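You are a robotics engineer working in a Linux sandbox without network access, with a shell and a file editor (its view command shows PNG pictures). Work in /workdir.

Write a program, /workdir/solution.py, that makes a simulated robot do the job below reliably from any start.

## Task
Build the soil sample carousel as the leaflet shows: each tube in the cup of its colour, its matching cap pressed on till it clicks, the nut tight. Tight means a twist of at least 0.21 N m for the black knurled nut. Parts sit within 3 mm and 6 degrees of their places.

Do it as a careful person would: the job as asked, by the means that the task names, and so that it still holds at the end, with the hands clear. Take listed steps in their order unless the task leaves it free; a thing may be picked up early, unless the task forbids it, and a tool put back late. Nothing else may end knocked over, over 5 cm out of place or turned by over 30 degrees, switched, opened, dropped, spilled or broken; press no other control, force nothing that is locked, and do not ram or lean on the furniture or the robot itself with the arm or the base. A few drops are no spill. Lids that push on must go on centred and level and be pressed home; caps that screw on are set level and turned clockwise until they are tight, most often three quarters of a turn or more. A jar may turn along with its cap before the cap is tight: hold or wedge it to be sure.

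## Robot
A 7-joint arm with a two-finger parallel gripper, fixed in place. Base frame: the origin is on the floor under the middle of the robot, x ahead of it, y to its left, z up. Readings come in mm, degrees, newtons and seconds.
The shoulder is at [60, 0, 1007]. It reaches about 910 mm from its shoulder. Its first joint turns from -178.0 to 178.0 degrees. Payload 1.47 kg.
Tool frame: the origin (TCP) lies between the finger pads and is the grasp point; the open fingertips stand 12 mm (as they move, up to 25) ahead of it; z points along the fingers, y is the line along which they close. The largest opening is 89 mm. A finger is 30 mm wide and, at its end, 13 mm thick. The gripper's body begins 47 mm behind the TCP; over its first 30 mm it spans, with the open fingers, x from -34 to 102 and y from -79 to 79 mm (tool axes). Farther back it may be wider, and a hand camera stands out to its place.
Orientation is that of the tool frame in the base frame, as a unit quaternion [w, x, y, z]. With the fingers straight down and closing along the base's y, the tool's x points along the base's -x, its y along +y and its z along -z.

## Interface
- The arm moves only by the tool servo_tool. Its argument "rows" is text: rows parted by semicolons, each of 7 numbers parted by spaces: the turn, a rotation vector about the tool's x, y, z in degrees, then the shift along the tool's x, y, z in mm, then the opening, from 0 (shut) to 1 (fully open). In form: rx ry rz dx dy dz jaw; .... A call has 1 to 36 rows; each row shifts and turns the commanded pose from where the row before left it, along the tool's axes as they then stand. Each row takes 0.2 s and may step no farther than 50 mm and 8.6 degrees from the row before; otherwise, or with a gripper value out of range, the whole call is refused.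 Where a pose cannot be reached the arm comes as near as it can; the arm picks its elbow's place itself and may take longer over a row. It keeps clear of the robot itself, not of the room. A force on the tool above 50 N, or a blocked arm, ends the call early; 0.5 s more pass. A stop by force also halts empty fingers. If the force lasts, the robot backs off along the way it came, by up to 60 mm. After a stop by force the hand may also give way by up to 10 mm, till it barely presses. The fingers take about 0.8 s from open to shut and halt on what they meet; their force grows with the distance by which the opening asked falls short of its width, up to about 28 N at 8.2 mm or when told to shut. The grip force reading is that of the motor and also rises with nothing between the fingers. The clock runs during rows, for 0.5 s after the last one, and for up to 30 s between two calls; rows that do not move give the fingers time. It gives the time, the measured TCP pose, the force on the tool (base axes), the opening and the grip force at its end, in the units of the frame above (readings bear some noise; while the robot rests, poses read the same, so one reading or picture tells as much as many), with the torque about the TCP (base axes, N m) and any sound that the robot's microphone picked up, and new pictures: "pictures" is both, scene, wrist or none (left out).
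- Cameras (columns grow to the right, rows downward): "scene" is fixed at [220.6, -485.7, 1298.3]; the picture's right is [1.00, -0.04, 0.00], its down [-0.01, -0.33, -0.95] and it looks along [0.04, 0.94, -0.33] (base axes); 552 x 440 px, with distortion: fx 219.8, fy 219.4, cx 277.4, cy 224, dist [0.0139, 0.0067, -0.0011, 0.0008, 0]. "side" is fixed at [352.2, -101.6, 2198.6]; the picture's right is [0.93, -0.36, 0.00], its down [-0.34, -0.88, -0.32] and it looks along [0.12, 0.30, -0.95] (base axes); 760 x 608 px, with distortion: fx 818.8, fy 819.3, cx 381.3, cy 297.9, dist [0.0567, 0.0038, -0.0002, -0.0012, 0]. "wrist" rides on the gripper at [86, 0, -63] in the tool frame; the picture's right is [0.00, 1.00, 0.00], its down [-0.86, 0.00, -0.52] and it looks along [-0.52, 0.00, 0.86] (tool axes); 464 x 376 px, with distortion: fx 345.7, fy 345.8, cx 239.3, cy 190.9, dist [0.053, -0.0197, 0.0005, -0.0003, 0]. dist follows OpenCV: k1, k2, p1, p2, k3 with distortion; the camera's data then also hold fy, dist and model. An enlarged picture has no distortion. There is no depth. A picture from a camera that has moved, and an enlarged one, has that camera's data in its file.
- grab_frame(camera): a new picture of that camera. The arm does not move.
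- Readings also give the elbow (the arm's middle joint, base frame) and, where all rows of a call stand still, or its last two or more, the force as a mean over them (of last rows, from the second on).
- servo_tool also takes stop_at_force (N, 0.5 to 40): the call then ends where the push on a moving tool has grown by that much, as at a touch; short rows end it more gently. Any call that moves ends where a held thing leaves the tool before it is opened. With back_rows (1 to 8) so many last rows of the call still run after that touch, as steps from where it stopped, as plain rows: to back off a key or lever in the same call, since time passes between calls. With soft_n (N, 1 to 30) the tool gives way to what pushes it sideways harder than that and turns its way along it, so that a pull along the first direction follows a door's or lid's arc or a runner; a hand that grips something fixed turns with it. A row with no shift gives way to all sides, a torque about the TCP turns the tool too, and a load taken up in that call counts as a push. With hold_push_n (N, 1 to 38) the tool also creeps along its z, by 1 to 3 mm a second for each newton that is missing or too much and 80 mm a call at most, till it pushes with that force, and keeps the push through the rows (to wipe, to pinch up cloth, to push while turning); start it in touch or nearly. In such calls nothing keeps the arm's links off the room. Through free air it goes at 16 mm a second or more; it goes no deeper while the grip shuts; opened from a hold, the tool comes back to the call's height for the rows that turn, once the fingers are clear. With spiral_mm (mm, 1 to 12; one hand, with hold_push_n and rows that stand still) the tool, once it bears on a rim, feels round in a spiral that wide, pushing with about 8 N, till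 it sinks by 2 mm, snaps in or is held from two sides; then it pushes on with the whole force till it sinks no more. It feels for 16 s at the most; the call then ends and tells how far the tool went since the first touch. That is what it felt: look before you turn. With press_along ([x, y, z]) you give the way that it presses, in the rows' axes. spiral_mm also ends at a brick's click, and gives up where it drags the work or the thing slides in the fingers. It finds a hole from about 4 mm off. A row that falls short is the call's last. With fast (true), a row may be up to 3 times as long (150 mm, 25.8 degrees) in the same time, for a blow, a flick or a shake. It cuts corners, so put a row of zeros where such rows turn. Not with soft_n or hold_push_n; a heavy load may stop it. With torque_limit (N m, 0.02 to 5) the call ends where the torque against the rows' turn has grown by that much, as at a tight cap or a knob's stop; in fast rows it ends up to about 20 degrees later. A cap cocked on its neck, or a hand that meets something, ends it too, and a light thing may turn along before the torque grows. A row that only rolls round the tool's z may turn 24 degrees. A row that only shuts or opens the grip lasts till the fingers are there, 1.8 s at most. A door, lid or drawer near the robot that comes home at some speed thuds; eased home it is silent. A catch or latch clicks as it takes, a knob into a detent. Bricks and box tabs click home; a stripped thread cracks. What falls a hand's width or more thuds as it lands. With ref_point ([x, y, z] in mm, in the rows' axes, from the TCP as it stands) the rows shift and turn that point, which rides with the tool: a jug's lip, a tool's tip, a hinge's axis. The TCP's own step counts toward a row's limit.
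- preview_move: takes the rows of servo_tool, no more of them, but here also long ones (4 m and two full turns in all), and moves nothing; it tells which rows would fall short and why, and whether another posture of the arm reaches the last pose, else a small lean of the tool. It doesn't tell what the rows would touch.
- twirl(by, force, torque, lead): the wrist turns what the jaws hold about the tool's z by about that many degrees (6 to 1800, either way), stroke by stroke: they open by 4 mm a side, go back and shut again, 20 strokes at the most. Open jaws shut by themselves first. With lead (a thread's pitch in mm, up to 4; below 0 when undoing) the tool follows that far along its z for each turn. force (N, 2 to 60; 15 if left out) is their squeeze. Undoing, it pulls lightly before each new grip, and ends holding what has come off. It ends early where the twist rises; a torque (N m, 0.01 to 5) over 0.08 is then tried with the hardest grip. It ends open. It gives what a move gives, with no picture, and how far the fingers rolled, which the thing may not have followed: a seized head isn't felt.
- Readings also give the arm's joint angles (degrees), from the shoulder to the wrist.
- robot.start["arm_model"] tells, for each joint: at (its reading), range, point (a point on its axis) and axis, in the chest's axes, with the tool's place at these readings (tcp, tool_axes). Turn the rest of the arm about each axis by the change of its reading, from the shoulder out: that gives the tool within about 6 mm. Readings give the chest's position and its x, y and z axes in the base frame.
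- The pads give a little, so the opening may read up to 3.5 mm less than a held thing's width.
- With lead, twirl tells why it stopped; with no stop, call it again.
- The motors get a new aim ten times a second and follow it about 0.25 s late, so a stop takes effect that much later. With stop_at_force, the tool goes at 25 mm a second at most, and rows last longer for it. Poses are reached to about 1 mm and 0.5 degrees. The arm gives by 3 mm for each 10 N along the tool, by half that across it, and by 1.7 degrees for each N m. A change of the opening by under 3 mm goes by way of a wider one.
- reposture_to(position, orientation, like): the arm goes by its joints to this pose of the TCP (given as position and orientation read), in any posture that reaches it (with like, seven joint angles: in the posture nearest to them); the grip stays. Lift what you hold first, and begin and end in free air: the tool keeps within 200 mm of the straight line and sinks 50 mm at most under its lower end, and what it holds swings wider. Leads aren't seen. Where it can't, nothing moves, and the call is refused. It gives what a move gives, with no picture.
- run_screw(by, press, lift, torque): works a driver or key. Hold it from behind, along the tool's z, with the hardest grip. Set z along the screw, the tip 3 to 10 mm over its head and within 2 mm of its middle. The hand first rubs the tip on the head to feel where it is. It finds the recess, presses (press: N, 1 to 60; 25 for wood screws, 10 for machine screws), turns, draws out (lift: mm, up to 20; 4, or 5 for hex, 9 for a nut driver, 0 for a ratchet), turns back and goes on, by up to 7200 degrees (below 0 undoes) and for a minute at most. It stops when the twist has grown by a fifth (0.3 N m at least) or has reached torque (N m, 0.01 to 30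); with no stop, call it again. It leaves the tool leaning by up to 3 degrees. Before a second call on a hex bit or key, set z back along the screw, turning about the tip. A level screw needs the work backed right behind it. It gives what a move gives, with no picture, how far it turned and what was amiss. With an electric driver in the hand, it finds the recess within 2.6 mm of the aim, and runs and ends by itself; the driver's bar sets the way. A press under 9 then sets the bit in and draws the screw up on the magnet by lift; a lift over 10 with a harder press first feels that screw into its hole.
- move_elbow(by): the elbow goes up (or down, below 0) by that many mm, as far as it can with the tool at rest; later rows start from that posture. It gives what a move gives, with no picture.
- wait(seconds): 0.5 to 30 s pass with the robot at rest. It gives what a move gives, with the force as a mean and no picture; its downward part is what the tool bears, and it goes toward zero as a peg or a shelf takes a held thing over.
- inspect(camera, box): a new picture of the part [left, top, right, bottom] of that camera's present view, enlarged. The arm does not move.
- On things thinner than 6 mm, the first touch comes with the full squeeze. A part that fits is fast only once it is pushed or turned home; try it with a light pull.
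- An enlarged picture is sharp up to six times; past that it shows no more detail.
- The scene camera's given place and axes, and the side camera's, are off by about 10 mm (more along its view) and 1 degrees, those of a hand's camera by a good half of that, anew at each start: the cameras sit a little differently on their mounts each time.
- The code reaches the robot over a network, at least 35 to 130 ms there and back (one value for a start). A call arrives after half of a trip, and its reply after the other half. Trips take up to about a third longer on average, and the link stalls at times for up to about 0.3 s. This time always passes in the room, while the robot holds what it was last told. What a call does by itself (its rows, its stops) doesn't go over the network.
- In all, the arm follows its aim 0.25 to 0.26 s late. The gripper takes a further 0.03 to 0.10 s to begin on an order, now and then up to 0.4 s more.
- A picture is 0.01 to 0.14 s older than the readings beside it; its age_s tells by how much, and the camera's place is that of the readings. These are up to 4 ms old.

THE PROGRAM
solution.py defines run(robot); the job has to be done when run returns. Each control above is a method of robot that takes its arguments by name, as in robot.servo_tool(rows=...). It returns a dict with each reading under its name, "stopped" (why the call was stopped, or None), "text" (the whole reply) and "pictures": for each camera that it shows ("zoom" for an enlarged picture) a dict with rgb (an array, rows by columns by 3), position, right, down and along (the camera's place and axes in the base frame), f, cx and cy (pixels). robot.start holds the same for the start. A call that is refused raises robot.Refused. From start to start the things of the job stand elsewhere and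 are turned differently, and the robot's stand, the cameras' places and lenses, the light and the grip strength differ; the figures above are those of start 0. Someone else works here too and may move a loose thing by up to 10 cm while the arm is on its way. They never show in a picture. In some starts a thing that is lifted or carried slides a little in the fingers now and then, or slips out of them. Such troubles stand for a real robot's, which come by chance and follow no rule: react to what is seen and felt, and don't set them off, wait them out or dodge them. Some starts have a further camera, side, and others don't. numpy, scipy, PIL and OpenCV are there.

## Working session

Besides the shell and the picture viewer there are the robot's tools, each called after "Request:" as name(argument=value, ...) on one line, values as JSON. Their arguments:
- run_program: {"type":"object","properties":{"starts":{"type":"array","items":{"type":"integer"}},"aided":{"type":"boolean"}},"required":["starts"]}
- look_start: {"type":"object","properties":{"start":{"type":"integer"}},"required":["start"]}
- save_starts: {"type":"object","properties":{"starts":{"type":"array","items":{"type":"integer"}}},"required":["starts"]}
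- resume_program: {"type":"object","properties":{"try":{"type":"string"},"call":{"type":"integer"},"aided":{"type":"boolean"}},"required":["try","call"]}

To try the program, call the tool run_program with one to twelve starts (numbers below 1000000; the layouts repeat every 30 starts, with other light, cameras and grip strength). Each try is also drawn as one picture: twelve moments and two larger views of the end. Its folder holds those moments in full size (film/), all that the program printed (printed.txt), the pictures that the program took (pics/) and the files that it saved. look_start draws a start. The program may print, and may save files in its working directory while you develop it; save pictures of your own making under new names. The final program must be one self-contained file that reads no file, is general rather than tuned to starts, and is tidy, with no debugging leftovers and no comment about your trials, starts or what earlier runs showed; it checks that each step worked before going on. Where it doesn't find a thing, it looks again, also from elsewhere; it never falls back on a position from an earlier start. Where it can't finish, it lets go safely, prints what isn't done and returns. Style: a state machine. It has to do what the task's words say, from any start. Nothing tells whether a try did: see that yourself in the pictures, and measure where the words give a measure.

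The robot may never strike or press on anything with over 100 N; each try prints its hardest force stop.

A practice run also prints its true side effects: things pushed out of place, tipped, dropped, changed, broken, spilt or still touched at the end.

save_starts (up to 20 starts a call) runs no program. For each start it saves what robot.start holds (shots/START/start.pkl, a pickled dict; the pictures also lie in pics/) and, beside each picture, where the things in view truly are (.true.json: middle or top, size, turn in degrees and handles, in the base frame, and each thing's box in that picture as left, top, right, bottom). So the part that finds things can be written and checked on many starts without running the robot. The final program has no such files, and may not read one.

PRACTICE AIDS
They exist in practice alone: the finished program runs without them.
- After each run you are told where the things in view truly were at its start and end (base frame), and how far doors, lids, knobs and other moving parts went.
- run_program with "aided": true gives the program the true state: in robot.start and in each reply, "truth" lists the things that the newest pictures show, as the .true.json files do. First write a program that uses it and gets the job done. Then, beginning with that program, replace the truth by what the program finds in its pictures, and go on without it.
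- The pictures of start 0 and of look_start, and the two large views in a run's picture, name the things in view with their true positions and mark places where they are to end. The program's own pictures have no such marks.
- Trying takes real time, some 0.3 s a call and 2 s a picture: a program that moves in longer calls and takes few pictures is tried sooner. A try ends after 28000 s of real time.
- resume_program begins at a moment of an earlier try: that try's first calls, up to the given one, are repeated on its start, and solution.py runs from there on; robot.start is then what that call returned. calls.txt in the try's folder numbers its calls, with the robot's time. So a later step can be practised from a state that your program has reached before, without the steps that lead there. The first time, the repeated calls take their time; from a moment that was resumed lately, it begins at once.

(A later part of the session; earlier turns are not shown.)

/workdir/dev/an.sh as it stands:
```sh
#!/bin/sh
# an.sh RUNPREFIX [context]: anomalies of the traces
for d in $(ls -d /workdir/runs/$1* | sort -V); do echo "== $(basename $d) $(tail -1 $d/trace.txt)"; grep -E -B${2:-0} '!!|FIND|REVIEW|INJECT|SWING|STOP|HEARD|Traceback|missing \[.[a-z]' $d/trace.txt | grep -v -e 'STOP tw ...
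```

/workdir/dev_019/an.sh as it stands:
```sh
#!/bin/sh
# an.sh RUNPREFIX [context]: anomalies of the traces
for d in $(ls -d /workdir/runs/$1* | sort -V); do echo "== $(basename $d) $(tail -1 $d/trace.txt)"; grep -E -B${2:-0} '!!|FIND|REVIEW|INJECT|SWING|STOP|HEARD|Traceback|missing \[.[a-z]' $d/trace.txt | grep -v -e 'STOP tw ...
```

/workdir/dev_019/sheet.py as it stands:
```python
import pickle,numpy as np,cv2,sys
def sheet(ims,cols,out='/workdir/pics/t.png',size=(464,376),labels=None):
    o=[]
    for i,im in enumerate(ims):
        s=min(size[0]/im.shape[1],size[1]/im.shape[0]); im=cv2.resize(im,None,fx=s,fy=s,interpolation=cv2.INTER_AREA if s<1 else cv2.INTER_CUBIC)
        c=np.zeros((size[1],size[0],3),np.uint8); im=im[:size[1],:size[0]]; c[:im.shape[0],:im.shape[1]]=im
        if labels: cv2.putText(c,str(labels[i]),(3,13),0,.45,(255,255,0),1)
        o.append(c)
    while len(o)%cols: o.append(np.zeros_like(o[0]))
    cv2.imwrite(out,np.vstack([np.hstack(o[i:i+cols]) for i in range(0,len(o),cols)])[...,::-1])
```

Request:
run_program(starts=[130,132,134,135,136,137,138,139,152,155,156,158], aided=true)

```text
start 130: the program ran to its end; ended at 1018 s after 585 calls; force stops 0; side effects: none; picture: runs/022_start130/film.png
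truly, at the start (base frame, mm): brass collar middle [408.0, 321.0, 744.0], turned -154.0 degrees; white cup plate middle [345.0, 642.0, 762.0], turned 170.0 degrees; grey guide plate middle [630.0, 289.0, 761.0], turned -125.0 degrees; orange star keeper middle [781.0, 79.0, 750.0], turned -48.0 degrees; red sample tube middle [110.0, 622.0, 777.0], turned -142.0 degrees; yellow sample tube middle [200.0, 460.0, 777.0], turned -139.0 degrees; green sample tube middle [134.0, 526.0, 777.0], turned -107.0 degrees; blue sample tube middle [488.0, 529.0, 777.0], turned -153.0 degrees; purple sample tube middle [404.0, 473.0, 777.0], turned -23.0 degrees; red tube cap middle [492.0, 241.0, 747.0], turned -59.0 degrees; yellow tube cap middle [527.0, 182.0, 747.0], turned -97.0 degrees; green tube cap middle [675.0, 112.0, 747.0], turned -71.0 degrees; blue tube cap middle [328.0, 316.0, 747.0], turned 54.0 degrees; purple tube cap middle [465.0, 584.0, 747.0], turned -134.0 degrees; black knurled nut middle [697.0, 184.0, 750.0], turned 108.0 degrees
truly, at the end (base frame, mm): brass collar middle [502.0, 403.0, 796.0], turned -177.0 degrees; white cup plate middle [502.0, 403.0, 823.0], turned -47.0 degrees; grey guide plate middle [502.0, 403.0, 866.0], turned -47.0 degrees; orange star keeper middle [499.0, 400.0, 897.0], turned -45.0 degrees; red sample tube middle [470.0, 372.0, 842.0], turned -152.0 degrees; yellow sample tube middle [522.0, 362.0, 842.0], turned -19.0 degrees; green sample tube middle [548.0, 408.0, 842.0], turned -139.0 degrees; blue sample tube middle [511.0, 448.0, 842.0], turned -154.0 degrees; purple sample tube middle [462.0, 426.0, 842.0], turned -25.0 degrees; red tube cap middle [470.0, 372.0, 879.0], turned 125.0 degrees; yellow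 tube cap middle [522.0, 362.0, 879.0], turned -10.0 degrees; green tube cap middle [548.0, 408.0, 879.0], turned 85.0 degrees; blue tube cap middle [511.0, 448.0, 879.0], turned -19.0 degrees; purple tube cap middle [462.0, 426.0, 879.0], turned -155.0 degrees; black knurled nut middle [502.0, 403.0, 917.0], turned 102.0 degrees; carousel leaflet middle [737.0, 615.0, 873.0], turned -32.0 degrees
The carousel is built.

start 132: the program ran to its end; ended at 1293 s after 776 calls; force stops 0; side effects: none; picture: runs/022_start132/film.png
truly, at the start (base frame, mm): brass collar middle [430.0, 630.0, 744.0], turned 28.0 degrees; white cup plate middle [293.0, 588.0, 762.0], turned 141.0 degrees; grey guide plate middle [585.0, 363.0, 761.0], turned -33.0 degrees; orange star keeper middle [711.0, 234.0, 750.0], turned 85.0 degrees; red sample tube middle [-11.0, 705.0, 777.0], turned 152.0 degrees; yellow sample tube middle [379.0, 510.0, 783.0], turned 45.0 degrees; green sample tube middle [341.0, 715.0, 777.0], turned -149.0 degrees; blue sample tube middle [347.0, 304.0, 777.0], turned -108.0 degrees; purple sample tube middle [47.0, 688.0, 777.0], turned 0.0 degrees; red tube cap middle [512.0, 270.0, 747.0], turned -57.0 degrees; yellow tube cap middle [433.0, 254.0, 747.0], turned -171.0 degrees; green tube cap middle [446.0, 344.0, 747.0], turned -45.0 degrees; blue tube cap middle [139.0, 504.0, 747.0], turned -31.0 degrees; purple tube cap middle [600.0, 165.0, 747.0], turned 97.0 degrees; black knurled nut middle [320.0, 382.0, 750.0], turned 47.0 degrees
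truly, at the end (base frame, mm): brass collar middle [431.0, 474.0, 796.0], turned -28.0 degrees; white cup plate middle [432.0, 474.0, 823.0], turned -45.0 degrees; grey guide plate middle [432.0, 474.0, 866.0], turned -45.0 degrees; orange star keeper middle [428.0, 471.0, 897.0], turned -45.0 degrees; red sample tube middle [399.0, 441.0, 842.0], turned 48.0 degrees; yellow sample tube middle [453.0, 433.0, 842.0], turned 66.0 degrees; green sample tube middle [477.0, 480.0, 842.0], turned -30.0 degrees; blue sample tube middle [439.0, 519.0, 842.0], turned 151.0 degrees; purple sample tube middle [390.0, 494.0, 842.0], turned -30.0 degrees; red tube cap middle [399.0, 441.0, 879.0], turned 142.0 degrees; yellow tube cap middle [453.0, 433.0, 879.0], turned -49.0 degrees; green tube cap middle [477.0, 480.0, 879.0], turned 84.0 degrees; blue tube cap middle [439.0, 519.0, 879.0], turned 47.0 degrees; purple tube cap middle [390.0, 494.0, 879.0], turned 18.0 degrees; black knurled nut middle [431.0, 474.0, 917.0], turned 8.0 degrees; carousel leaflet middle [630.0, 692.0, 873.0], turned -45.0 degrees
grasp: the fingers did not close on the cup plate
set_down: the spot is not free
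approach: the green tube is not where it was
approach: the green tube is not where it was
The carousel is built.

start 134: the program ran to its end; ended at 1152 s after 668 calls; force stops 0; side effects: none; picture: runs/022_start134/film.png
truly, at the start (base frame, mm): brass collar middle [647.0, 186.0, 744.0], turned -78.0 degrees; white cup plate middle [164.0, 638.0, 762.0], turned -170.0 degrees; grey guide plate middle [545.0, 272.0, 761.0], turned -30.0 degrees; orange star keeper middle [651.0, 33.0, 750.0], turned -128.0 degrees; red sample tube middle [275.0, 265.0, 777.0], turned 162.0 degrees; yellow sample tube middle [520.0, 129.0, 777.0], turned 31.0 degrees; green sample tube middle [47.0, 703.0, 777.0], turned 156.0 degrees; blue sample tube middle [252.0, 524.0, 777.0], turned 8.0 degrees; purple sample tube middle [273.0, 458.0, 777.0], turned 55.0 degrees; red tube cap middle [340.0, 494.0, 747.0], turned -92.0 degrees; yellow tube cap middle [459.0, 461.0, 747.0], turned -60.0 degrees; green tube cap middle [298.0, 342.0, 747.0], turned -165.0 degrees; blue tube cap middle [252.0, 382.0, 747.0], turned 88.0 degrees; purple tube cap middle [374.0, 236.0, 747.0], turned -7.0 degrees; black knurled nut middle [450.0, 165.0, 750.0], turned 110.0 degrees
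truly, at the end (base frame, mm): brass collar middle [396.0, 368.0, 796.0], turned -31.0 degrees; white cup plate middle [396.0, 368.0, 823.0], turned -45.0 degrees; grey guide plate middle [396.0, 368.0, 866.0], turned -45.0 degrees; orange star keeper middle [393.0, 365.0, 897.0], turned -45.0 degrees; red sample tube middle [363.0, 335.0, 842.0], turned 154.0 degrees; yellow sample tube middle [418.0, 327.0, 842.0], turned 92.0 degrees; green sample tube middle [442.0, 375.0, 842.0], turned 109.0 degrees; blue sample tube middle [404.0, 413.0, 842.0], turned -112.0 degrees; purple sample tube middle [355.0, 389.0, 842.0], turned 43.0 degrees; red tube cap middle [363.0, 335.0, 879.0], turned -111.0 degrees; yellow tube cap middle [418.0, 327.0, 879.0], turned 114.0 degrees; green tube cap middle [442.0, 375.0, 879.0], turned 26.0 degrees; blue tube cap middle [404.0, 413.0, 879.0], turned 30.0 degrees; purple tube cap middle [355.0, 389.0, 879.0], turned -106.0 degrees; black knurled nut middle [396.0, 368.0, 917.0], turned 138.0 degrees; carousel leaflet middle [660.0, 490.0, 873.0], turned -53.0 degrees
grasp: the fingers did not close on the yellow cap
The carousel is built.

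start 135: the program ran to its end; ended at 1235 s after 691 calls; force stops 0; side effects: none; picture: runs/022_start135/film.png
truly, at the start (base frame, mm): brass collar middle [305.0, 492.0, 744.0], turned -140.0 degrees; white cup plate middle [360.0, 591.0, 762.0], turned 120.0 degrees; grey guide plate middle [658.0, 304.0, 761.0], turned -45.0 degrees; orange star keeper middle [721.0, 99.0, 750.0], turned -169.0 degrees; red sample tube middle [97.0, 639.0, 777.0], turned -9.0 degrees; yellow sample tube middle [420.0, 391.0, 783.0], turned -85.0 degrees; green sample tube middle [188.0, 727.0, 777.0], turned -41.0 degrees; blue sample tube middle [452.0, 288.0, 753.0], turned -46.0 degrees; purple sample tube middle [255.0, 372.0, 777.0], turned -36.0 degrees; red tube cap middle [400.0, 302.0, 747.0], turned -105.0 degrees; yellow tube cap middle [555.0, 177.0, 747.0], turned 129.0 degrees; green tube cap middle [842.0, 300.0, 747.0], turned -90.0 degrees; blue tube cap middle [328.0, 319.0, 747.0], turned 8.0 degrees; purple tube cap middle [423.0, 482.0, 747.0], turned -102.0 degrees; black knurled nut middle [475.0, 242.0, 750.0], turned -122.0 degrees
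truly, at the end (base frame, mm): brass collar middle [502.0, 403.0, 796.0], turned -140.0 degrees; white cup plate middle [502.0, 403.0, 823.0], turned -46.0 degrees; grey guide plate middle [502.0, 403.0, 866.0], turned -46.0 degrees; orange star keeper middle [499.0, 400.0, 897.0], turned -45.0 degrees; red sample tube middle [469.0, 371.0, 842.0], turned -20.0 degrees; yellow sample tube middle [522.0, 361.0, 842.0], turned 34.0 degrees; green sample tube middle [548.0, 409.0, 842.0], turned -113.0 degrees; blue sample tube middle [511.0, 448.0, 842.0], turned -17.0 degrees; purple sample tube middle [461.0, 425.0, 842.0], turned -66.0 degrees; red tube cap middle [469.0, 371.0, 879.0], turned 75.0 degrees; yellow tube cap middle [522.0, 361.0, 879.0], turned 178.0 degrees; green tube cap middle [548.0, 409.0, 879.0], turned 119.0 degrees; blue tube cap middle [511.0, 448.0, 879.0], turned 47.0 degrees; purple tube cap middle [461.0, 425.0, 879.0], turned -23.0 degrees; black knurled nut middle [502.0, 403.0, 917.0], turned -122.0 degrees; carousel leaflet middle [754.0, 589.0, 873.0], turned -34.0 degrees
The carousel is built.

start 136: the program ran to its end; ended at 1323 s after 761 calls; force stops 0; side effects: none; picture: runs/022_start136/film.png
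truly, at the start (base frame, mm): brass collar middle [626.0, 79.0, 744.0], turned -113.0 degrees; white cup plate middle [487.0, 286.0, 762.0], turned -85.0 degrees; grey guide plate middle [507.0, -96.0, 761.0], turned 89.0 degrees; orange star keeper middle [455.0, -270.0, 750.0], turned -131.0 degrees; red sample tube middle [398.0, 563.0, 777.0], turned -174.0 degrees; yellow sample tube middle [315.0, 206.0, 777.0], turned -15.0 degrees; green sample tube middle [513.0, 427.0, 777.0], turned 73.0 degrees; blue sample tube middle [292.0, 499.0, 753.0], turned -173.0 degrees; purple sample tube middle [295.0, 428.0, 777.0], turned 104.0 degrees; red tube cap middle [417.0, 172.0, 747.0], turned 21.0 degrees; yellow tube cap middle [367.0, 74.0, 747.0], turned -109.0 degrees; green tube cap middle [345.0, -97.0, 747.0], turned -103.0 degrees; blue tube cap middle [443.0, 392.0, 747.0], turned 169.0 degrees; purple tube cap middle [294.0, 45.0, 747.0], turned -25.0 degrees; black knurled nut middle [336.0, -180.0, 750.0], turned 6.0 degrees
truly, at the end (base frame, mm): brass collar middle [490.0, 80.0, 796.0], turned -94.0 degrees; white cup plate middle [490.0, 80.0, 823.0], turned -90.0 degrees; grey guide plate middle [490.0, 80.0, 866.0], turned -91.0 degrees; orange star keeper middle [485.0, 80.0, 897.0], turned -91.0 degrees; red sample tube middle [444.0, 81.0, 842.0], turned 159.0 degrees; yellow sample tube middle [476.0, 36.0, 842.0], turned 55.0 degrees; green sample tube middle [527.0, 53.0, 842.0], turned 110.0 degrees; blue sample tube middle [527.0, 107.0, 842.0], turned -43.0 degrees; purple sample tube middle [477.0, 124.0, 842.0], turned 74.0 degrees; red tube cap middle [444.0, 81.0, 879.0], turned -171.0 degrees; yellow tube cap middle [476.0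, 36.0, 879.0], turned -38.0 degrees; green tube cap middle [527.0, 53.0, 879.0], turned 47.0 degrees; blue tube cap middle [527.0, 107.0, 879.0], turned 57.0 degrees; purple tube cap middle [477.0, 124.0, 879.0], turned 172.0 degrees; black knurled nut middle [490.0, 80.0, 917.0], turned -67.0 degrees; carousel leaflet middle [805.0, 79.0, 873.0], turned -85.0 degrees
approach: the purple tube is not where it was
The carousel is built.

start 137: the program ran to its end; ended at 1039 s after 592 calls; force stops 0; side effects: none; picture: runs/022_start137/film.png
truly, at the start (base frame, mm): brass collar middle [670.0, -205.0, 744.0], turned 69.0 degrees; white cup plate middle [639.0, 111.0, 762.0], turned -67.0 degrees; grey guide plate middle [634.0, -331.0, 761.0], turned 177.0 degrees; orange star keeper middle [440.0, -453.0, 750.0], turned -106.0 degrees; red sample tube middle [348.0, 259.0, 777.0], turned -155.0 degrees; yellow sample tube middle [384.0, -160.0, 777.0], turned -176.0 degrees; green sample tube middle [519.0, 271.0, 777.0], turned 136.0 degrees; blue sample tube middle [636.0, -135.0, 777.0], turned -175.0 degrees; purple sample tube middle [393.0, -100.0, 777.0], turned -56.0 degrees; red tube cap middle [482.0, -335.0, 747.0], turned -25.0 degrees; yellow tube cap middle [417.0, -306.0, 747.0], turned 164.0 degrees; green tube cap middle [694.0, -451.0, 747.0], turned 151.0 degrees; blue tube cap middle [687.0, -94.0, 747.0], turned -63.0 degrees; purple tube cap middle [504.0, -231.0, 747.0], turned -75.0 degrees; black knurled nut middle [358.0, -258.0, 750.0], turned -52.0 degrees
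truly, at the end (base frame, mm): brass collar middle [540.0, -119.0, 796.0], turned 77.0 degrees; white cup plate middle [541.0, -120.0, 823.0], turned -90.0 degrees; grey guide plate middle [541.0, -120.0, 866.0], turned -90.0 degrees; orange star keeper middle [535.0, -120.0, 897.0], turned -90.0 degrees; red sample tube middle [494.0, -120.0, 842.0], turned -114.0 degrees; yellow sample tube middle [526.0, -163.0, 842.0], turned -147.0 degrees; green sample tube middle [577.0, -147.0, 842.0], turned -164.0 degrees; blue sample tube middle [577.0, -93.0, 842.0], turned -173.0 degrees; purple sample tube middle [526.0, -76.0, 842.0], turned -15.0 degrees; red tube cap middle [494.0, -120.0, 879.0], turned 15.0 degrees; yellow tube cap middle [526.0, -163.0, 879.0], turned -126.0 degrees; green tube cap middle [577.0, -147.0, 879.0], turned -179.0 degrees; blue tube cap middle [577.0, -93.0, 879.0], turned -73.0 degrees; purple tube cap middle [526.0, -76.0, 879.0], turned -66.0 degrees; black knurled nut middle [540.0, -120.0, 917.0], turned -50.0 degrees; carousel leaflet middle [844.0, -37.0, 873.0], turned -92.0 degrees
The carousel is built.

start 138: the program ran to its end; ended at 1297 s after 753 calls; force stops 0; side effects: none; picture: runs/022_start138/film.png
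truly, at the start (base frame, mm): brass collar middle [558.0, 251.0, 744.0], turned 44.0 degrees; white cup plate middle [364.0, 618.0, 762.0], turned 136.0 degrees; grey guide plate middle [655.0, 353.0, 761.0], turned 88.0 degrees; orange star keeper middle [825.0, 217.0, 750.0], turned 136.0 degrees; red sample tube middle [349.0, 480.0, 753.0], turned -32.0 degrees; yellow sample tube middle [450.0, 503.0, 777.0], turned -88.0 degrees; green sample tube middle [257.0, 580.0, 777.0], turned 0.0 degrees; blue sample tube middle [286.0, 533.0, 777.0], turned -26.0 degrees; purple sample tube middle [563.0, 558.0, 777.0], turned 68.0 degrees; red tube cap middle [464.0, 233.0, 747.0], turned 133.0 degrees; yellow tube cap middle [537.0, 495.0, 747.0], turned 129.0 degrees; green tube cap middle [614.0, 155.0, 747.0], turned 180.0 degrees; blue tube cap middle [374.0, 336.0, 747.0], turned 69.0 degrees; purple tube cap middle [413.0, 460.0, 747.0], turned 152.0 degrees; black knurled nut middle [724.0, 178.0, 750.0], turned 104.0 degrees
truly, at the end (base frame, mm): brass collar middle [502.0, 403.0, 796.0], turned 48.0 degrees; white cup plate middle [502.0, 403.0, 823.0], turned -46.0 degrees; grey guide plate middle [502.0, 403.0, 866.0], turned -46.0 degrees; orange star keeper middle [499.0, 400.0, 897.0], turned -45.0 degrees; red sample tube middle [470.0, 372.0, 842.0], turned -16.0 degrees; yellow sample tube middle [522.0, 362.0, 842.0], turned -118.0 degrees; green sample tube middle [548.0, 409.0, 842.0], turned 8.0 degrees; blue sample tube middle [510.0, 448.0, 842.0], turned -127.0 degrees; purple sample tube middle [461.0, 425.0, 842.0], turned 156.0 degrees; red tube cap middle [470.0, 372.0, 879.0], turned -36.0 degrees; yellow tube cap middle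 [522.0, 362.0, 879.0], turned 66.0 degrees; green tube cap middle [548.0, 409.0, 879.0], turned -11.0 degrees; blue tube cap middle [510.0, 448.0, 879.0], turned -1.0 degrees; purple tube cap middle [461.0, 425.0, 879.0], turned -127.0 degrees; black knurled nut middle [502.0, 403.0, 917.0], turned 103.0 degrees; carousel leaflet middle [750.0, 601.0, 873.0], turned -36.0 degrees
grasp: the fingers did not close on the yellow cap
The carousel is built.

start 139: the program ran to its end; ended at 1300 s after 753 calls; force stops 0; side effects: none; picture: runs/022_start139/film.png
truly, at the start (base frame, mm): brass collar middle [353.0, 528.0, 744.0], turned -179.0 degrees; white cup plate middle [319.0, 707.0, 762.0], turned 124.0 degrees; grey guide plate middle [638.0, 357.0, 761.0], turned -46.0 degrees; orange star keeper middle [717.0, 199.0, 750.0], turned -17.0 degrees; red sample tube middle [537.0, 575.0, 777.0], turned -16.0 degrees; yellow sample tube middle [598.0, 462.0, 777.0], turned 127.0 degrees; green sample tube middle [210.0, 752.0, 777.0], turned -140.0 degrees; blue sample tube middle [271.0, 582.0, 777.0], turned 121.0 degrees; purple sample tube middle [37.0, 624.0, 777.0], turned 13.0 degrees; red tube cap middle [334.0, 377.0, 747.0], turned -43.0 degrees; yellow tube cap middle [445.0, 235.0, 747.0], turned 29.0 degrees; green tube cap middle [392.0, 352.0, 747.0], turned 99.0 degrees; blue tube cap middle [464.0, 304.0, 747.0], turned 91.0 degrees; purple tube cap middle [384.0, 277.0, 747.0], turned -132.0 degrees; black knurled nut middle [552.0, 242.0, 750.0], turned 176.0 degrees
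truly, at the end (base frame, mm): brass collar middle [467.0, 438.0, 796.0], turned 147.0 degrees; white cup plate middle [467.0, 439.0, 823.0], turned -46.0 degrees; grey guide plate middle [467.0, 439.0, 866.0], turned -46.0 degrees; orange star keeper middle [464.0, 436.0, 897.0], turned -45.0 degrees; red sample tube middle [435.0, 407.0, 842.0], turned -78.0 degrees; yellow sample tube middle [487.0, 398.0, 842.0], turned -77.0 degrees; green sample tube middle [513.0, 445.0, 842.0], turned 69.0 degrees; blue sample tube middle [476.0, 484.0, 842.0], turned 22.0 degrees; purple sample tube middle [427.0, 460.0, 842.0], turned -14.0 degrees; red tube cap middle [435.0, 407.0, 879.0], turned 135.0 degrees; yellow tube cap middle [487.0, 398.0, 879.0], turned -72.0 degrees; green tube cap middle [513.0, 445.0, 879.0], turned 77.0 degrees; blue tube cap middle [476.0, 484.0, 879.0], turned 133.0 degrees; purple tube cap middle [427.0, 460.0, 879.0], turned -131.0 degrees; black knurled nut middle [467.0, 438.0, 917.0], turned 170.0 degrees; carousel leaflet middle [690.0, 629.0, 873.0], turned -49.0 degrees
check: the cup plate does not sit in its place
insert: the purple cap stops 8 mm short of its place
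The carousel is built.

start 152: the program ran to its end; ended at 1303 s after 753 calls; force stops 0; side effects: none; picture: runs/022_start152/film.png
truly, at the start (base frame, mm): brass collar middle [599.0, 186.0, 744.0], turned -72.0 degrees; white cup plate middle [368.0, 629.0, 762.0], turned -69.0 degrees; grey guide plate middle [708.0, 275.0, 761.0], turned 54.0 degrees; orange star keeper middle [770.0, 64.0, 750.0], turned 77.0 degrees; red sample tube middle [486.0, 347.0, 783.0], turned 166.0 degrees; yellow sample tube middle [612.0, 388.0, 783.0], turned 27.0 degrees; green sample tube middle [330.0, 475.0, 777.0], turned 75.0 degrees; blue sample tube middle [221.0, 700.0, 777.0], turned 165.0 degrees; purple sample tube middle [375.0, 286.0, 777.0], turned 23.0 degrees; red tube cap middle [426.0, 227.0, 747.0], turned -141.0 degrees; yellow tube cap middle [541.0, 156.0, 747.0], turned 50.0 degrees; green tube cap middle [557.0, 236.0, 747.0], turned -96.0 degrees; blue tube cap middle [660.0, 122.0, 747.0], turned -43.0 degrees; purple tube cap middle [457.0, 459.0, 747.0], turned -132.0 degrees; black knurled nut middle [561.0, 498.0, 750.0], turned -60.0 degrees
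truly, at the end (base frame, mm): brass collar middle [538.0, 368.0, 796.0], turned -94.0 degrees; white cup plate middle [538.0, 368.0, 823.0], turned -45.0 degrees; grey guide plate middle [538.0, 368.0, 866.0], turned -46.0 degrees; orange star keeper middle [534.0, 365.0, 897.0], turned -45.0 degrees; red sample tube middle [505.0, 335.0, 842.0], turned 61.0 degrees; yellow sample tube middle [558.0, 327.0, 842.0], turned -85.0 degrees; green sample tube middle [583.0, 374.0, 842.0], turned -96.0 degrees; blue sample tube middle [546.0, 413.0, 842.0], turned -6.0 degrees; purple sample tube middle [496.0, 389.0, 842.0], turned -6.0 degrees; red tube cap middle [505.0, 335.0, 879.0], turned 119.0 degrees; yellow tube cap middle [558.0, 327.0, 879.0], turned 109.0 degrees; green tube cap middle [583.0, 374.0, 879.0], turned -6.0 degrees; blue tube cap middle [546.0, 413.0, 879.0], turned 8.0 degrees; purple tube cap middle [496.0, 389.0, 879.0], turned -65.0 degrees; black knurled nut middle [537.0, 368.0, 917.0], turned -93.0 degrees; carousel leaflet middle [764.0, 585.0, 873.0], turned -36.0 degrees
grasp: the fingers did not close on the collar
carry: the blue cap slipped out of the fingers
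carry: the purple cap slipped out of the fingers
The carousel is built.

start 155: the program ran to its end; ended at 1326 s after 777 calls; force stops 0; side effects: none; picture: runs/022_start155/film.png
truly, at the start (base frame, mm): brass collar middle [576.0, 269.0, 744.0], turned -5.0 degrees; white cup plate middle [312.0, 681.0, 762.0], turned 142.0 degrees; grey guide plate middle [634.0, 397.0, 761.0], turned -66.0 degrees; orange star keeper middle [759.0, 213.0, 750.0], turned 122.0 degrees; red sample tube middle [353.0, 367.0, 777.0], turned 104.0 degrees; yellow sample tube middle [531.0, 311.0, 777.0], turned -5.0 degrees; green sample tube middle [283.0, 392.0, 777.0], turned -167.0 degrees; blue sample tube middle [172.0, 766.0, 777.0], turned 152.0 degrees; purple sample tube middle [79.0, 576.0, 777.0], turned 32.0 degrees; red tube cap middle [430.0, 618.0, 747.0], turned 80.0 degrees; yellow tube cap middle [525.0, 589.0, 747.0], turned 45.0 degrees; green tube cap middle [646.0, 133.0, 747.0], turned -93.0 degrees; blue tube cap middle [554.0, 181.0, 747.0], turned -7.0 degrees; purple tube cap middle [319.0, 432.0, 747.0], turned -147.0 degrees; black knurled nut middle [328.0, 528.0, 750.0], turned 76.0 degrees
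truly, at the end (base frame, mm): brass collar middle [431.0, 474.0, 796.0], turned 3.0 degrees; white cup plate middle [432.0, 474.0, 823.0], turned -44.0 degrees; grey guide plate middle [432.0, 474.0, 866.0], turned -44.0 degrees; orange star keeper middle [429.0, 470.0, 897.0], turned -45.0 degrees; red sample tube middle [400.0, 441.0, 842.0], turned 13.0 degrees; yellow sample tube middle [453.0, 433.0, 842.0], turned 37.0 degrees; green sample tube middle [477.0, 481.0, 842.0], turned 26.0 degrees; blue sample tube middle [439.0, 518.0, 842.0], turned -18.0 degrees; purple sample tube middle [390.0, 493.0, 842.0], turned 8.0 degrees; red tube cap middle [400.0, 441.0, 879.0], turned -72.0 degrees; yellow tube cap middle [453.0, 433.0, 879.0], turned -63.0 degrees; green tube cap middle [477.0, 481.0, 879.0], turned 36.0 degrees; blue tube cap middle [439.0, 519.0, 879.0], turned -159.0 degrees; purple tube cap middle [390.0, 493.0, 879.0], turned 2.0 degrees; black knurled nut middle [431.0, 474.0, 917.0], turned -76.0 degrees; carousel leaflet middle [647.0, 677.0, 873.0], turned -44.0 degrees
grasp: the fingers did not close on the cup plate
The carousel is built.

start 156: the program ran to its end; ended at 1227 s after 704 calls; force stops 0; side effects: none; picture: runs/022_start156/film.png
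truly, at the start (base frame, mm): brass collar middle [623.0, 17.0, 744.0], turned -58.0 degrees; white cup plate middle [316.0, 510.0, 762.0], turned -46.0 degrees; grey guide plate middle [621.0, 287.0, 761.0], turned -51.0 degrees; orange star keeper middle [660.0, 112.0, 750.0], turned -60.0 degrees; red sample tube middle [348.0, 329.0, 753.0], turned -134.0 degrees; yellow sample tube middle [454.0, 521.0, 777.0], turned 29.0 degrees; green sample tube middle [363.0, 383.0, 777.0], turned 75.0 degrees; blue sample tube middle [351.0, 660.0, 777.0], turned -61.0 degrees; purple sample tube middle [413.0, 298.0, 777.0], turned 147.0 degrees; red tube cap middle [515.0, 113.0, 747.0], turned 13.0 degrees; yellow tube cap middle [459.0, 228.0, 747.0], turned 51.0 degrees; green tube cap middle [734.0, 191.0, 747.0], turned 95.0 degrees; blue tube cap middle [377.0, 243.0, 747.0], turned -7.0 degrees; purple tube cap middle [514.0, 248.0, 747.0], turned -48.0 degrees; black knurled nut middle [505.0, 473.0, 750.0], turned 149.0 degrees
truly, at the end (base frame, mm): brass collar middle [467.0, 368.0, 796.0], turned 7.0 degrees; white cup plate middle [467.0, 368.0, 823.0], turned -44.0 degrees; grey guide plate middle [467.0, 368.0, 866.0], turned -44.0 degrees; orange star keeper middle [464.0, 364.0, 897.0], turned -45.0 degrees; red sample tube middle [434.0, 334.0, 842.0], turned -124.0 degrees; yellow sample tube middle [488.0, 326.0, 842.0], turned 41.0 degrees; green sample tube middle [512.0, 376.0, 842.0], turned -95.0 degrees; blue sample tube middle [474.0, 412.0, 842.0], turned -51.0 degrees; purple sample tube middle [426.0, 387.0, 842.0], turned 56.0 degrees; red tube cap middle [434.0, 334.0, 879.0], turned 153.0 degrees; yellow tube cap middle [488.0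, 326.0, 879.0], turned 93.0 degrees; green tube cap middle [512.0, 376.0, 879.0], turned -124.0 degrees; blue tube cap middle [474.0, 412.0, 879.0], turned -67.0 degrees; purple tube cap middle [426.0, 387.0, 879.0], turned -29.0 degrees; black knurled nut middle [467.0, 368.0, 917.0], turned -14.0 degrees; carousel leaflet middle [697.0, 550.0, 873.0], turned -29.0 degrees
the star is no longer where it was
The carousel is built.

start 158: the program ran to its end; ended at 1226 s after 718 calls; force stops 0; side effects: none; picture: runs/022_start158/film.png
truly, at the start (base frame, mm): brass collar middle [646.0, 70.0, 744.0], turned 34.0 degrees; white cup plate middle [444.0, 432.0, 762.0], turned 47.0 degrees; grey guide plate middle [713.0, 256.0, 761.0], turned 133.0 degrees; orange star keeper middle [810.0, 28.0, 750.0], turned -28.0 degrees; red sample tube middle [551.0, 251.0, 783.0], turned 133.0 degrees; yellow sample tube middle [332.0, 390.0, 777.0], turned 12.0 degrees; green sample tube middle [294.0, 469.0, 777.0], turned -94.0 degrees; blue sample tube middle [604.0, 351.0, 777.0], turned -6.0 degrees; purple sample tube middle [428.0, 269.0, 753.0], turned -124.0 degrees; red tube cap middle [352.0, 233.0, 747.0], turned -110.0 degrees; yellow tube cap middle [598.0, 21.0, 747.0], turned -141.0 degrees; green tube cap middle [547.0, 59.0, 747.0], turned -69.0 degrees; blue tube cap middle [465.0, 168.0, 747.0], turned -40.0 degrees; purple tube cap middle [652.0, 166.0, 747.0], turned 107.0 degrees; black knurled nut middle [628.0, -21.0, 750.0], turned 138.0 degrees
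truly, at the end (base frame, mm): brass collar middle [537.0, 297.0, 796.0], turned 49.0 degrees; white cup plate middle [537.0, 297.0, 823.0], turned -45.0 degrees; grey guide plate middle [537.0, 297.0, 866.0], turned -44.0 degrees; orange star keeper middle [534.0, 294.0, 897.0], turned -45.0 degrees; red sample tube middle [504.0, 264.0, 842.0], turned 167.0 degrees; yellow sample tube middle [558.0, 256.0, 842.0], turned 93.0 degrees; green sample tube middle [582.0, 304.0, 842.0], turned 95.0 degrees; blue sample tube middle [544.0, 342.0, 842.0], turned 13.0 degrees; purple sample tube middle [496.0, 317.0, 842.0], turned 156.0 degrees; red tube cap middle [504.0, 264.0, 879.0], turned -106.0 degrees; yellow tube cap middle [558.0, 256.0, 879.0], turned -120.0 degrees; green tube cap middle [582.0, 304.0, 879.0], turned 83.0 degrees; blue tube cap middle [544.0, 342.0, 879.0], turned 30.0 degrees; purple tube cap middle [496.0, 317.0, 879.0], turned 18.0 degrees; black knurled nut middle [537.0, 297.0, 917.0], turned 150.0 degrees; carousel leaflet middle [701.0, 550.0, 873.0], turned -42.0 degrees
The carousel is built.
```

```bash
cd /workdir && cp -r dev dev_022 && sh dev/an.sh 022 | grep -v SWING; grep -h -E 'twist [0-9]|NUMERIC' runs/022_*/trace.txt | tr '\n' ' '
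```

```text
== 022_start130 real 1683 cpu 205
== 022_start132 real 2160 cpu 311
 313 c220 v48 grasp cup plate op 33.9 f0 !! Trouble('the fingers did not close on the cup plate')
 FIND cup plate ([228.0, 636.0, 762.0], 0) truth ([228.0, 637.0, 762.0], 0)
 494 c333 v61 set_down green tube !! Trouble('the spot is not free')
 518 c351 v63 approach green tube !! Trouble('the green tube is not where it was')
 FIND green tube ([285.0, 624.0, 753.0], 91) truth ([285.0, 624.0, 753.0], 90)
 586 c404 v69 approach green tube !! Trouble('the green tube is not where it was')
 FIND green tube ([283.0, 621.0, 778.0], 0) truth ([283.0, 622.0, 777.0], 0)
== 022_start134 real 1800 cpu 209
 198 c152 v41 grasp yellow cap op 41.3 f0 !! Trouble('the fingers did not close on the yellow cap')
 FIND yellow cap ([502.0, 431.0, 747.0], 0) truth ([503.0, 431.0, 747.0], 0)
== 022_start135 real 1690 cpu 187
== 022_start136 real 2198 cpu 301
 FIND blue tube ([327.0, 531.0, 777.0], 0) truth ([327.0, 531.0, 777.0], 0)
 700 c450 v71 approach purple tube !! Trouble('the purple tube is not where it was')
 FIND purple tube ([295.0, 428.0, 777.0], 0) truth ([295.0, 428.0, 777.0], 0)
== 022_start137 real 1842 cpu 231
== 022_start138 real 2102 cpu 270
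 327 c226 v47 grasp yellow cap op 41.4 f0 !! Trouble('the fingers did not close on the yellow cap')
 FIND yellow cap ([592.0, 491.0, 747.0], 0) truth ([592.0, 492.0, 747.0], 0)
== 022_start139 real 2340 cpu 385
 401 c284 v53 check cup plate !! Trouble('the cup plate does not sit in its place')
 FIND cup plate ([467.0, 439.0, 823.0], 0) truth ([467.0, 438.0, 823.0], 0)
 976 c634 v96 insert purple cap left 7.7 heard !! Trouble('the purple cap stops 8 mm short of its place')
== 022_start152 real 2193 cpu 322
 329 c222 v47 grasp collar op 38.2 f0 !! Trouble('the fingers did not close on the collar')
 FIND collar ([586.0, 123.0, 745.0], 1) truth ([587.0, 124.0, 744.0], 0)
 STOP servo_tool the held thing left the tool; the commanded pose is now the measured one [672.8, 329.1, 897.1] [26.0, 54.0, 5.0, 48.0, -4.0, 78.0, 11
 854 c541 v83 carry blue cap !! Trouble('the blue cap slipped out of the fingers')
 FIND blue cap ([683.0, 310.0, 747.0], 0) truth ([683.0, 311.0, 747.0], 0)
 STOP servo_tool the held thing left the tool; the commanded pose is now the measured one [377.8, 599.2, 788.3] [63.0, 54.0, -2.0, 66.0, 2.0, 60.0, -1
 948 c600 v90 carry purple cap !! Trouble('the purple cap slipped out of the fingers')
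 FIND purple cap ([309.0, 637.0, 747.0], 0) truth ([308.0, 637.0, 747.0], 0)
== 022_start155 real 2021 cpu 256
 197 c153 v41 grasp cup plate op 34.2 f0 !! Trouble('the fingers did not close on the cup plate')
 FIND cup plate ([341.0, 767.0, 762.0], 0) truth ([341.0, 768.0, 762.0], 0)
== 022_start156 real 2196 cpu 316
 REVIEW lost star [664.0, 114.0, 749.0] truth [742.0, 79.0, 750.0]
 FIND star ([745.0, 81.0, 749.0], 0) truth ([742.0, 79.0, 750.0], 0)
== 022_start158 real 1990 cpu 241
       twist 0.295 after 3 rows        twist 0.290 after 2 rows        twist 0.270 after 16 rows        twist 0.325 after 5 rows        twist 0.365 after 13 rows        twist 0.400 after 16 rows        twist 0.325 after 16 rows        twist 0.320 after 8 rows        twist 0.310 after 10 rows        twist 0.335 after 4 rows        twist 0.310 after 11 rows        twist 0.235 after 16 rows        twist 0.280 after 15 rows 
```

View /workdir/runs/022_start139/film.png

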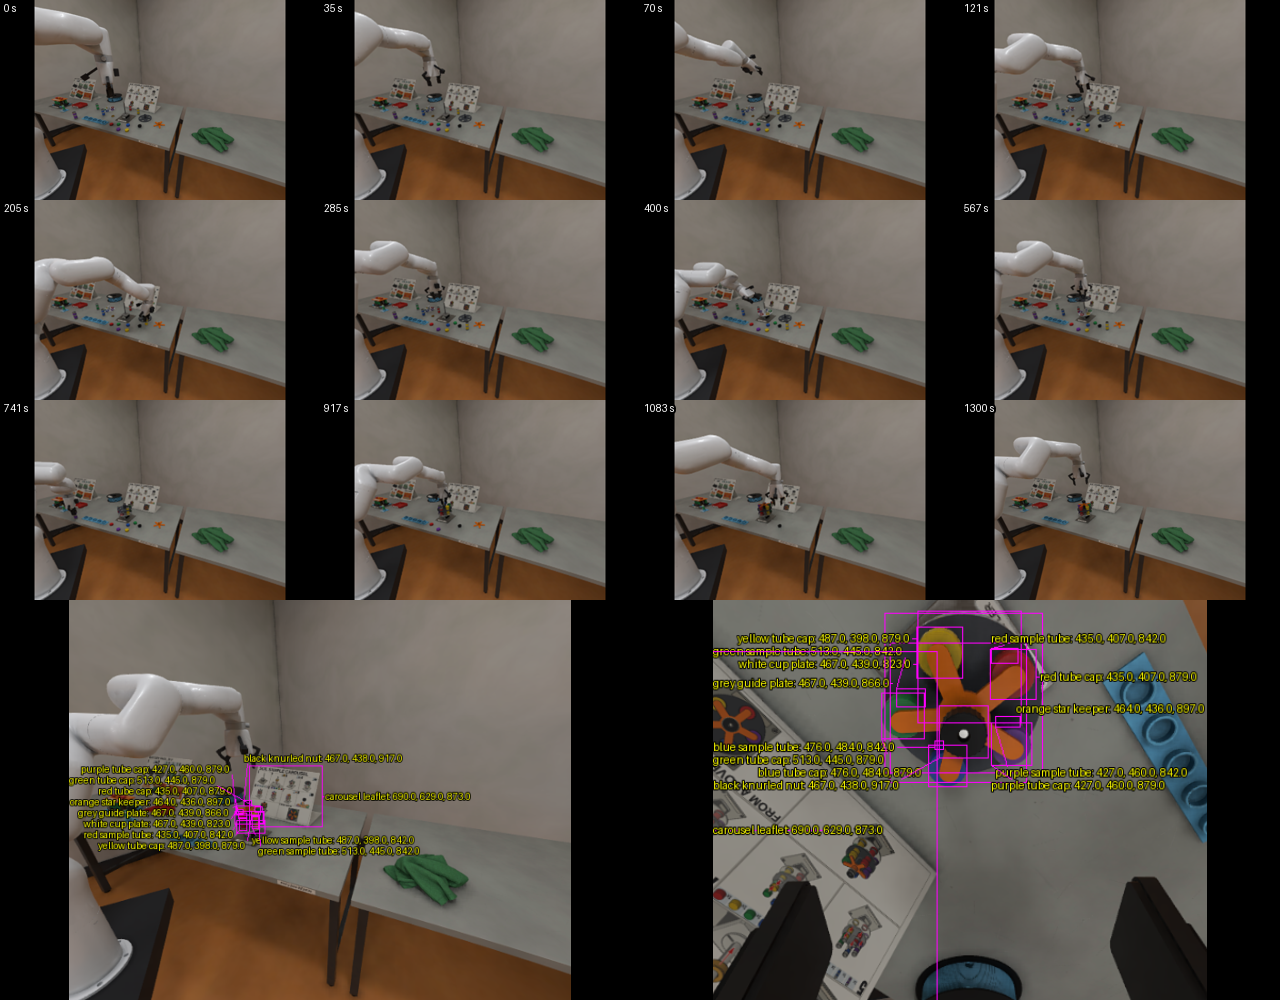

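```bash
cd /workdir && cat dev/tr.sh; for r in 158 130 134 138; do echo == $r; grep -E 'twi|tighten' runs/022_start$r/trace.txt | cut -c1-150; done; echo; sh dev/tr.sh 022_start132 'spot is not free' 22 10 | cut -c1-170
```

```text
#!/bin/sh
# tr.sh RUN PATTERN [after] [before]: part of a trace
grep -m1 -A${3:-14} -B${4:-0} -e "$2" /workdir/runs/$1/trace.txt | grep -v -e ' recover ' -e 'cpu0.0 $' | sed -e 's/  */ /g' -e 's/ cpu[0-9.]*//' -e 's/\.0\([],]\)/\1/g' -e 's/, /,/g' -e 's/mark9.0 //' | cut -c1-150
== 158
       twirl 940.0 [537.2, 296.5, 943.5] [-0.01, -0.04, 0.0]
       twirl 940.0 [537.1, 297.2, 938.5] [0.01, 0.01, -0.02]
       STOP twirl the twist at the wrist rose to the torque asked for [537.7, 297.0, 937.6] [21.0, 20.0, 12.0, 97.0, -4.0, 64.0, 18.0]
       twirl 300.0 [537.7, 297.0, 937.6] [0.0, 0.0, -0.02]
       twist 0.235 after 16 rows
       STOP twirl the twist at the wrist rose to the torque asked for [537.2, 296.1, 938.3] [34.0, 19.0, -3.0, 97.0, 1.0, 64.0, 136.0]
       twirl 1.0 [537.2, 296.1, 938.3] [0.02, 0.01, 0.03]
       twist 0.280 after 15 rows
1218 c712 v94 tighten   nut         cpu1.0 
== 130
       twirl 940.0 [502.1, 403.0, 942.0] [0.0, 0.0, 0.03]
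       twirl 940.0 [502.1, 403.9, 939.4] [0.01, -0.02, 0.0]
       STOP twirl the twist at the wrist rose to the torque asked for [502.2, 403.0, 938.5] [31.0, 27.0, 15.0, 86.0, -7.0, 68.0, 19.0]
       twirl 300.0 [502.2, 403.0, 938.5] [0.03, -0.03, 0.0]
       twist 0.295 after 3 rows
1011 c579 v86 tighten   nut         cpu0.7 
== 134
       twirl 930.0 [396.2, 367.8, 941.8] [-0.03, -0.02, -0.02]
       twirl 930.0 [395.7, 367.8, 938.8] [-0.01, 0.02, 0.0]
       STOP twirl the twist at the wrist rose to the torque asked for [396.1, 367.7, 937.8] [28.0, 7.0, 21.0, 114.0, -3.0, 59.0, 45.0]
       twirl 316.0 [396.1, 367.7, 937.8] [0.0, 0.0, 0.01]
       twist 0.270 after 16 rows
1146 c662 v94 tighten   nut         cpu0.7 
== 138
       twirl 940.0 [502.1, 402.7, 942.7] [-0.01, -0.01, -0.02]
       twirl 940.0 [501.9, 403.2, 940.0] [-0.02, 0.0, -0.03]
       STOP twirl the twist at the wrist rose to the torque asked for [501.5, 402.7, 936.5] [31.0, 27.0, 15.0, 87.0, -7.0, 67.0, 18.0]
       twirl 300.0 [501.5, 402.7, 936.5] [-0.01, 0.01, -0.01]
       twist 0.325 after 16 rows
1291 c747 v101 tighten   nut         cpu0.5 

 455 c308 v58 align yellow tube 
 460 c310 v59 insert yellow tube left 0.3 heard 
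 fitted yellow tube e0.98 c0.83 n133 off [0.7,-0.2,-0.8]
 464 c315 v59 check yellow tube off [0.7,-0.2,-0.8] yaw 0.0 lean 0.5
 464 c315 v60 choose green tube pick [340,710,817,260,-20] m12.4 spot [336,588] slant 0 h160
 sight e0.86 c0.83 n167 moved [0.3,1.3,0] lean 0 err [-0.5,-0.1,0.6] 0
 474 c321 v60 approach green tube 
 482 c325 v61 grasp green tube op 25.5 f27
 hold ok=True e0.74 c1.00 d[-5.07,0.03,6.43] rot[0,-18.4,-0.1] err [-11.3,1.4,9.8] tilt 4
 494 c333 v61 set_down green tube !! Trouble('the spot is not free')
 hold ok=True e0.77 c1.00 d[-2.96,0.02,2.61] rot[-0.3,-0.3,0.4] err [-14.6,-0.3,1.8] tilt 19
 507 c342 v62 set_down green tube 
 507 c342 v63 choose green tube pick [296,620,817,0,0] m13.4 
 sight e0.31 c0.36 n175 moved [-1,0.3,-0] lean 0 err [10,-3.7,24.6] 0
 518 c351 v63 approach green tube !! Trouble('the green tube is not where it was')
 FIND green tube ([285,624,753],91) truth ([285,624,753],90)
 536 c368 v64 search green tube 
 536 c368 v67 choose green tube pick [251,626,771,-4,27] m9.1 spot [296,620] slant 0 h170
 sight e0.89 c0.99 n175 moved [-1.1,0.2,0.3] lean 89 err [-1.3,0,1.1] 0
 546 c374 v67 approach green tube 
 555 c378 v68 grasp green tube op 25.8 f27
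 hold ok=True e0.97 c1.00 d[-0.09,-0.07,9.84] rot[-1,9,0.4] err [7.3,-1.3,-3.2] tilt 1
 580 c398 v68 set_down green tube 
 580 c398 v69 choose green tube pick [296,620,817,130,0] m13.4 
 sight e0.47 c0.20 n171 moved [-0.2,-0.9,-0] lean 0 err [12.8,-2.9,0.6] 0
 586 c404 v69 approach green tube !! Trouble('the green tube is not where it was')
 FIND green tube ([283,621,778],0) truth ([283,622,777],0)
```

```bash
cd /workdir && sh dev/tr.sh 022_start139 'does not sit' 4 8 | cut -c1-170;  sh dev/tr.sh 022_start139 'stops 8' 10 9 | cut -c1-170; sh dev/tr.sh 022_start136 'not where it was' 6 3 | cut -c1-170; cat dev/off.py
```

```text
 362 c258 v52 grasp cup plate op 23.4 f27
 378 c266 v52 carry cup plate 
 hold ok=True e0.65 c0.74 d[0.13,-0.04,0.21] rot[-0,0.1,-0.1] err [-0.3,-0.1,-0.6] tilt 0
 382 c269 v52 align cup plate 
 388 c270 v53 insert cup plate left -0.9 heard 
 fitted cup plate e0.59 c0.42 n492 off [0.2,0,0.2]
 fitted cup plate e0.56 c0.46 n1469 off [0.3,0.1,0.1]
 401 c284 v53 check cup plate !! Trouble('the cup plate does not sit in its place')
 FIND cup plate ([467,439,823],0) truth ([467,438,823],0)
 425 c307 v56 search cup plate 
 924 c613 v94 choose purple cap pick [383,277,767,0,0] m11.5 
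 sight e0.90 c0.98 n67 moved [0.2,-0.1,0] lean 0 err [-0.5,-0.6,0.2] 0
 936 c621 v94 approach purple cap 
 945 c625 v95 grasp purple cap op 31.0 f28
 954 c629 v95 carry purple cap 
 hold ok=True e1.00 c0.92 d[0.08,-0.04,-0.79] rot[-0,3,0.1] err [-1.2,-0.2,0.3] tilt 0
 fitted purple tube e0.87 c0.70 n133 off [-0.7,-0.4,-0]
 958 c632 v95 align purple cap 
 PRESS at left 9.2 10 ['spiral_mm'] went [1.1,2.2,-1.5]: 
 976 c634 v96 insert purple cap left 7.7 heard !! Trouble('the purple cap stops 8 mm short of its place')
 982 c638 v96 carry purple cap 
 hold ok=True e0.91 c0.98 d[-0.16,-0,0.07] rot[0,0.2,0] err [-1.1,-0.3,1] tilt 1
 fitted purple tube e0.90 c0.71 n138 off [1.2,0.8,0]
 984 c641 v96 align purple cap 
 988 c644 v97 insert purple cap left 0.5 heard snap
 fitted purple cap e0.80 c0.94 n66 off [0.7,1.3,1.5]
 993 c649 v97 check purple cap off [0.7,1.3,1.5] yaw -0.0 lean 0.2
 993 c649 v98 choose red cap pick [334,378,767,0,0] m11.7 
 692 c443 v71 choose purple tube pick [295,427,817,0,0] m12.4 
 SWING True [334,374,973,345,-0] by [-24,-4,3,5,0,-0,16] left [-14,-0,14,0,0,0,-0]
 sight e0.89 c0.00 n171 moved [-0.7,0.9,-0.5] lean 0 err [-0.2,0.3,-0] 0
 700 c450 v71 approach purple tube !! Trouble('the purple tube is not where it was')
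 FIND purple tube ([295,428,777],0) truth ([295,428,777],0)
 726 c472 v72 search purple tube 
 726 c472 v75 choose purple tube pick [295,428,817,100,0] m12.4 
 sight e0.85 c0.78 n175 moved [0.1,-0.1,-0.3] lean 0 err [0.1,0.1,-0] 0
import pickle,sys,time,glob,json; sys.path.insert(0,'/workdir/dev')
from sheet import sheet
import types
_m=types.ModuleType('sol'); sys.modules['sol']=_m
_src=''.join(open(f).read() for f in sorted(glob.glob('/workdir/dev/[a-z]_*.py'))); open('/tmp/sol.py','w').write(_src)
exec(compile(_src,'/tmp/sol.py','exec'),_m.__dict__); globals().update({k:v for k,v in _m.__dict__.items() if not k.startswith('__')})
def quat(r): w,x,y,z=r['orientation']; return frame(r['position'],Rotation.from_quat([x,y,z,w]).as_matrix())
def survey(n):
    D=pickle.load(open(glob.glob('/workdir/runs/01[23]_start%d/log.pkl'%n)[0],'rb')); cam=Camera(D['start']['wrist'],quat(D['start']))
    return cam,[View(l['pic'],cam,l['tool'],l['op']) for l in D['log']]
STARTS=[0,1,2,3,6,8,9,11,12,13,15,16,18]
def short(n):
    return {'brass collar':'collar','white cup plate':'cup plate','grey guide plate':'guide plate','orange star keeper':'star','black knurled nut':'nut'}.get(n,n.replace(' sample tube',' tube').replace(' tube cap',' cap'))
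def truth(n):
    T={}
    for f in glob.glob('/workdir/shots/%d/pics/*.true.json'%n):
        j=json.load(open(f)); j=j if isinstance(j,list) else j.get('things',j)
        for t in j: T[short(t['name'])]=t
    return T
def draw(view,things,S=2,others=(),crop=None):
    im=cv2.resize(view.rgb,None,fx=S,fy=S,interpolation=cv2.INTER_CUBIC); P=[]
    for shape,pose in things:
        m=match_edges(shape,pose,view,others,1.0); pts=outline(shape.edges[m[0]],pose,view.eye)[0]; _,_,g,nz=misfit(shape,pose,view,m); ok=m[1].copy(); ok[ok]=abs(g)<.3+1.5*nz
        uv=(view.project(pts)[0]+.5)*S-.5; P.append(uv)
        for u,o in zip(uv,ok): cv2.circle(im,(int(round(u[0])),int(round(u[1]))),1,(0,255,255) if o else (255,0,255),-1)
    if crop and len(P[0]):
        c=(P[0].min(0)+P[0].max(0))/2; h=np.ptp(P[0],axis=0).max()*.5*crop+6; a=(c-h).clip(0).astype(int); b=(c+h).astype(int); im=im[a[1]:b[1],a[0]:b[0]]
    return im
def calibrated(n):
    cam,V=survey(n); sc=Scene(np.array([60,0,1007.])); cam.mount,cam.ground,sc.base.pose=pickle.load(open('/tmp/cal%d.pkl'%n,'rb')); return cam,V,sc
def centre(part,pose): return apply(pose,UP*part.shape.height/2)
class Run:
    """a logged try: R.view(i), R.scene(i), R.L[i]"""
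    def __init__(s,name):
        s.dir=glob.glob('/workdir/runs/%s*'%name)[0] if not name.startswith('/') else name
        if '_start' in name and not name.startswith('/'): s.dir='/workdir/runs/'+name
        s.D=pickle.load(open(s.dir+'/log.pkl','rb')); s.L=s.D['log']; s.cam=Camera(s.D['wrist'],quat(s.D['start'])); s.given=s.cam.mount
        s.cam.mount,s.cam.ground=s.D['end']['mount'],s.D['end']['ground']; s.V={}
    def view(s,i):
        if i not in s.V:
            l=s.L[i]; s.V[i]=View(dict(l['pic'],rgb=cv2.imdecode(l['png'],1)),s.cam,l['tool'],l['op']); s.V[i].n=i
        return s.V[i]
    def scene(s,i):
        l=s.L[i] if i is not None else s.D['end']; sc=Scene(np.array([60,0,1007.])); sc.base.pose=l['base'] if l['base'] is not None else s.D['end']['base']
        for p,(pose,f) in zip(sc.parts,l['parts']): p.pose,p.fitted=pose,f
        return sc
    def where(s,state=None,part=None):
        return [i for i,l in enumerate(s.L) if (state is None or l['state']==state) and (part is None or (l['part'] and part in l['part']))]
    def truth0(s):
        T={}
        for i in s.where('survey')[::-1]: T.update(s.L[i]['truth'])
        return T
def rr(x,n=1): return np.round(np.asarray(x,float),n).tolist()
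```

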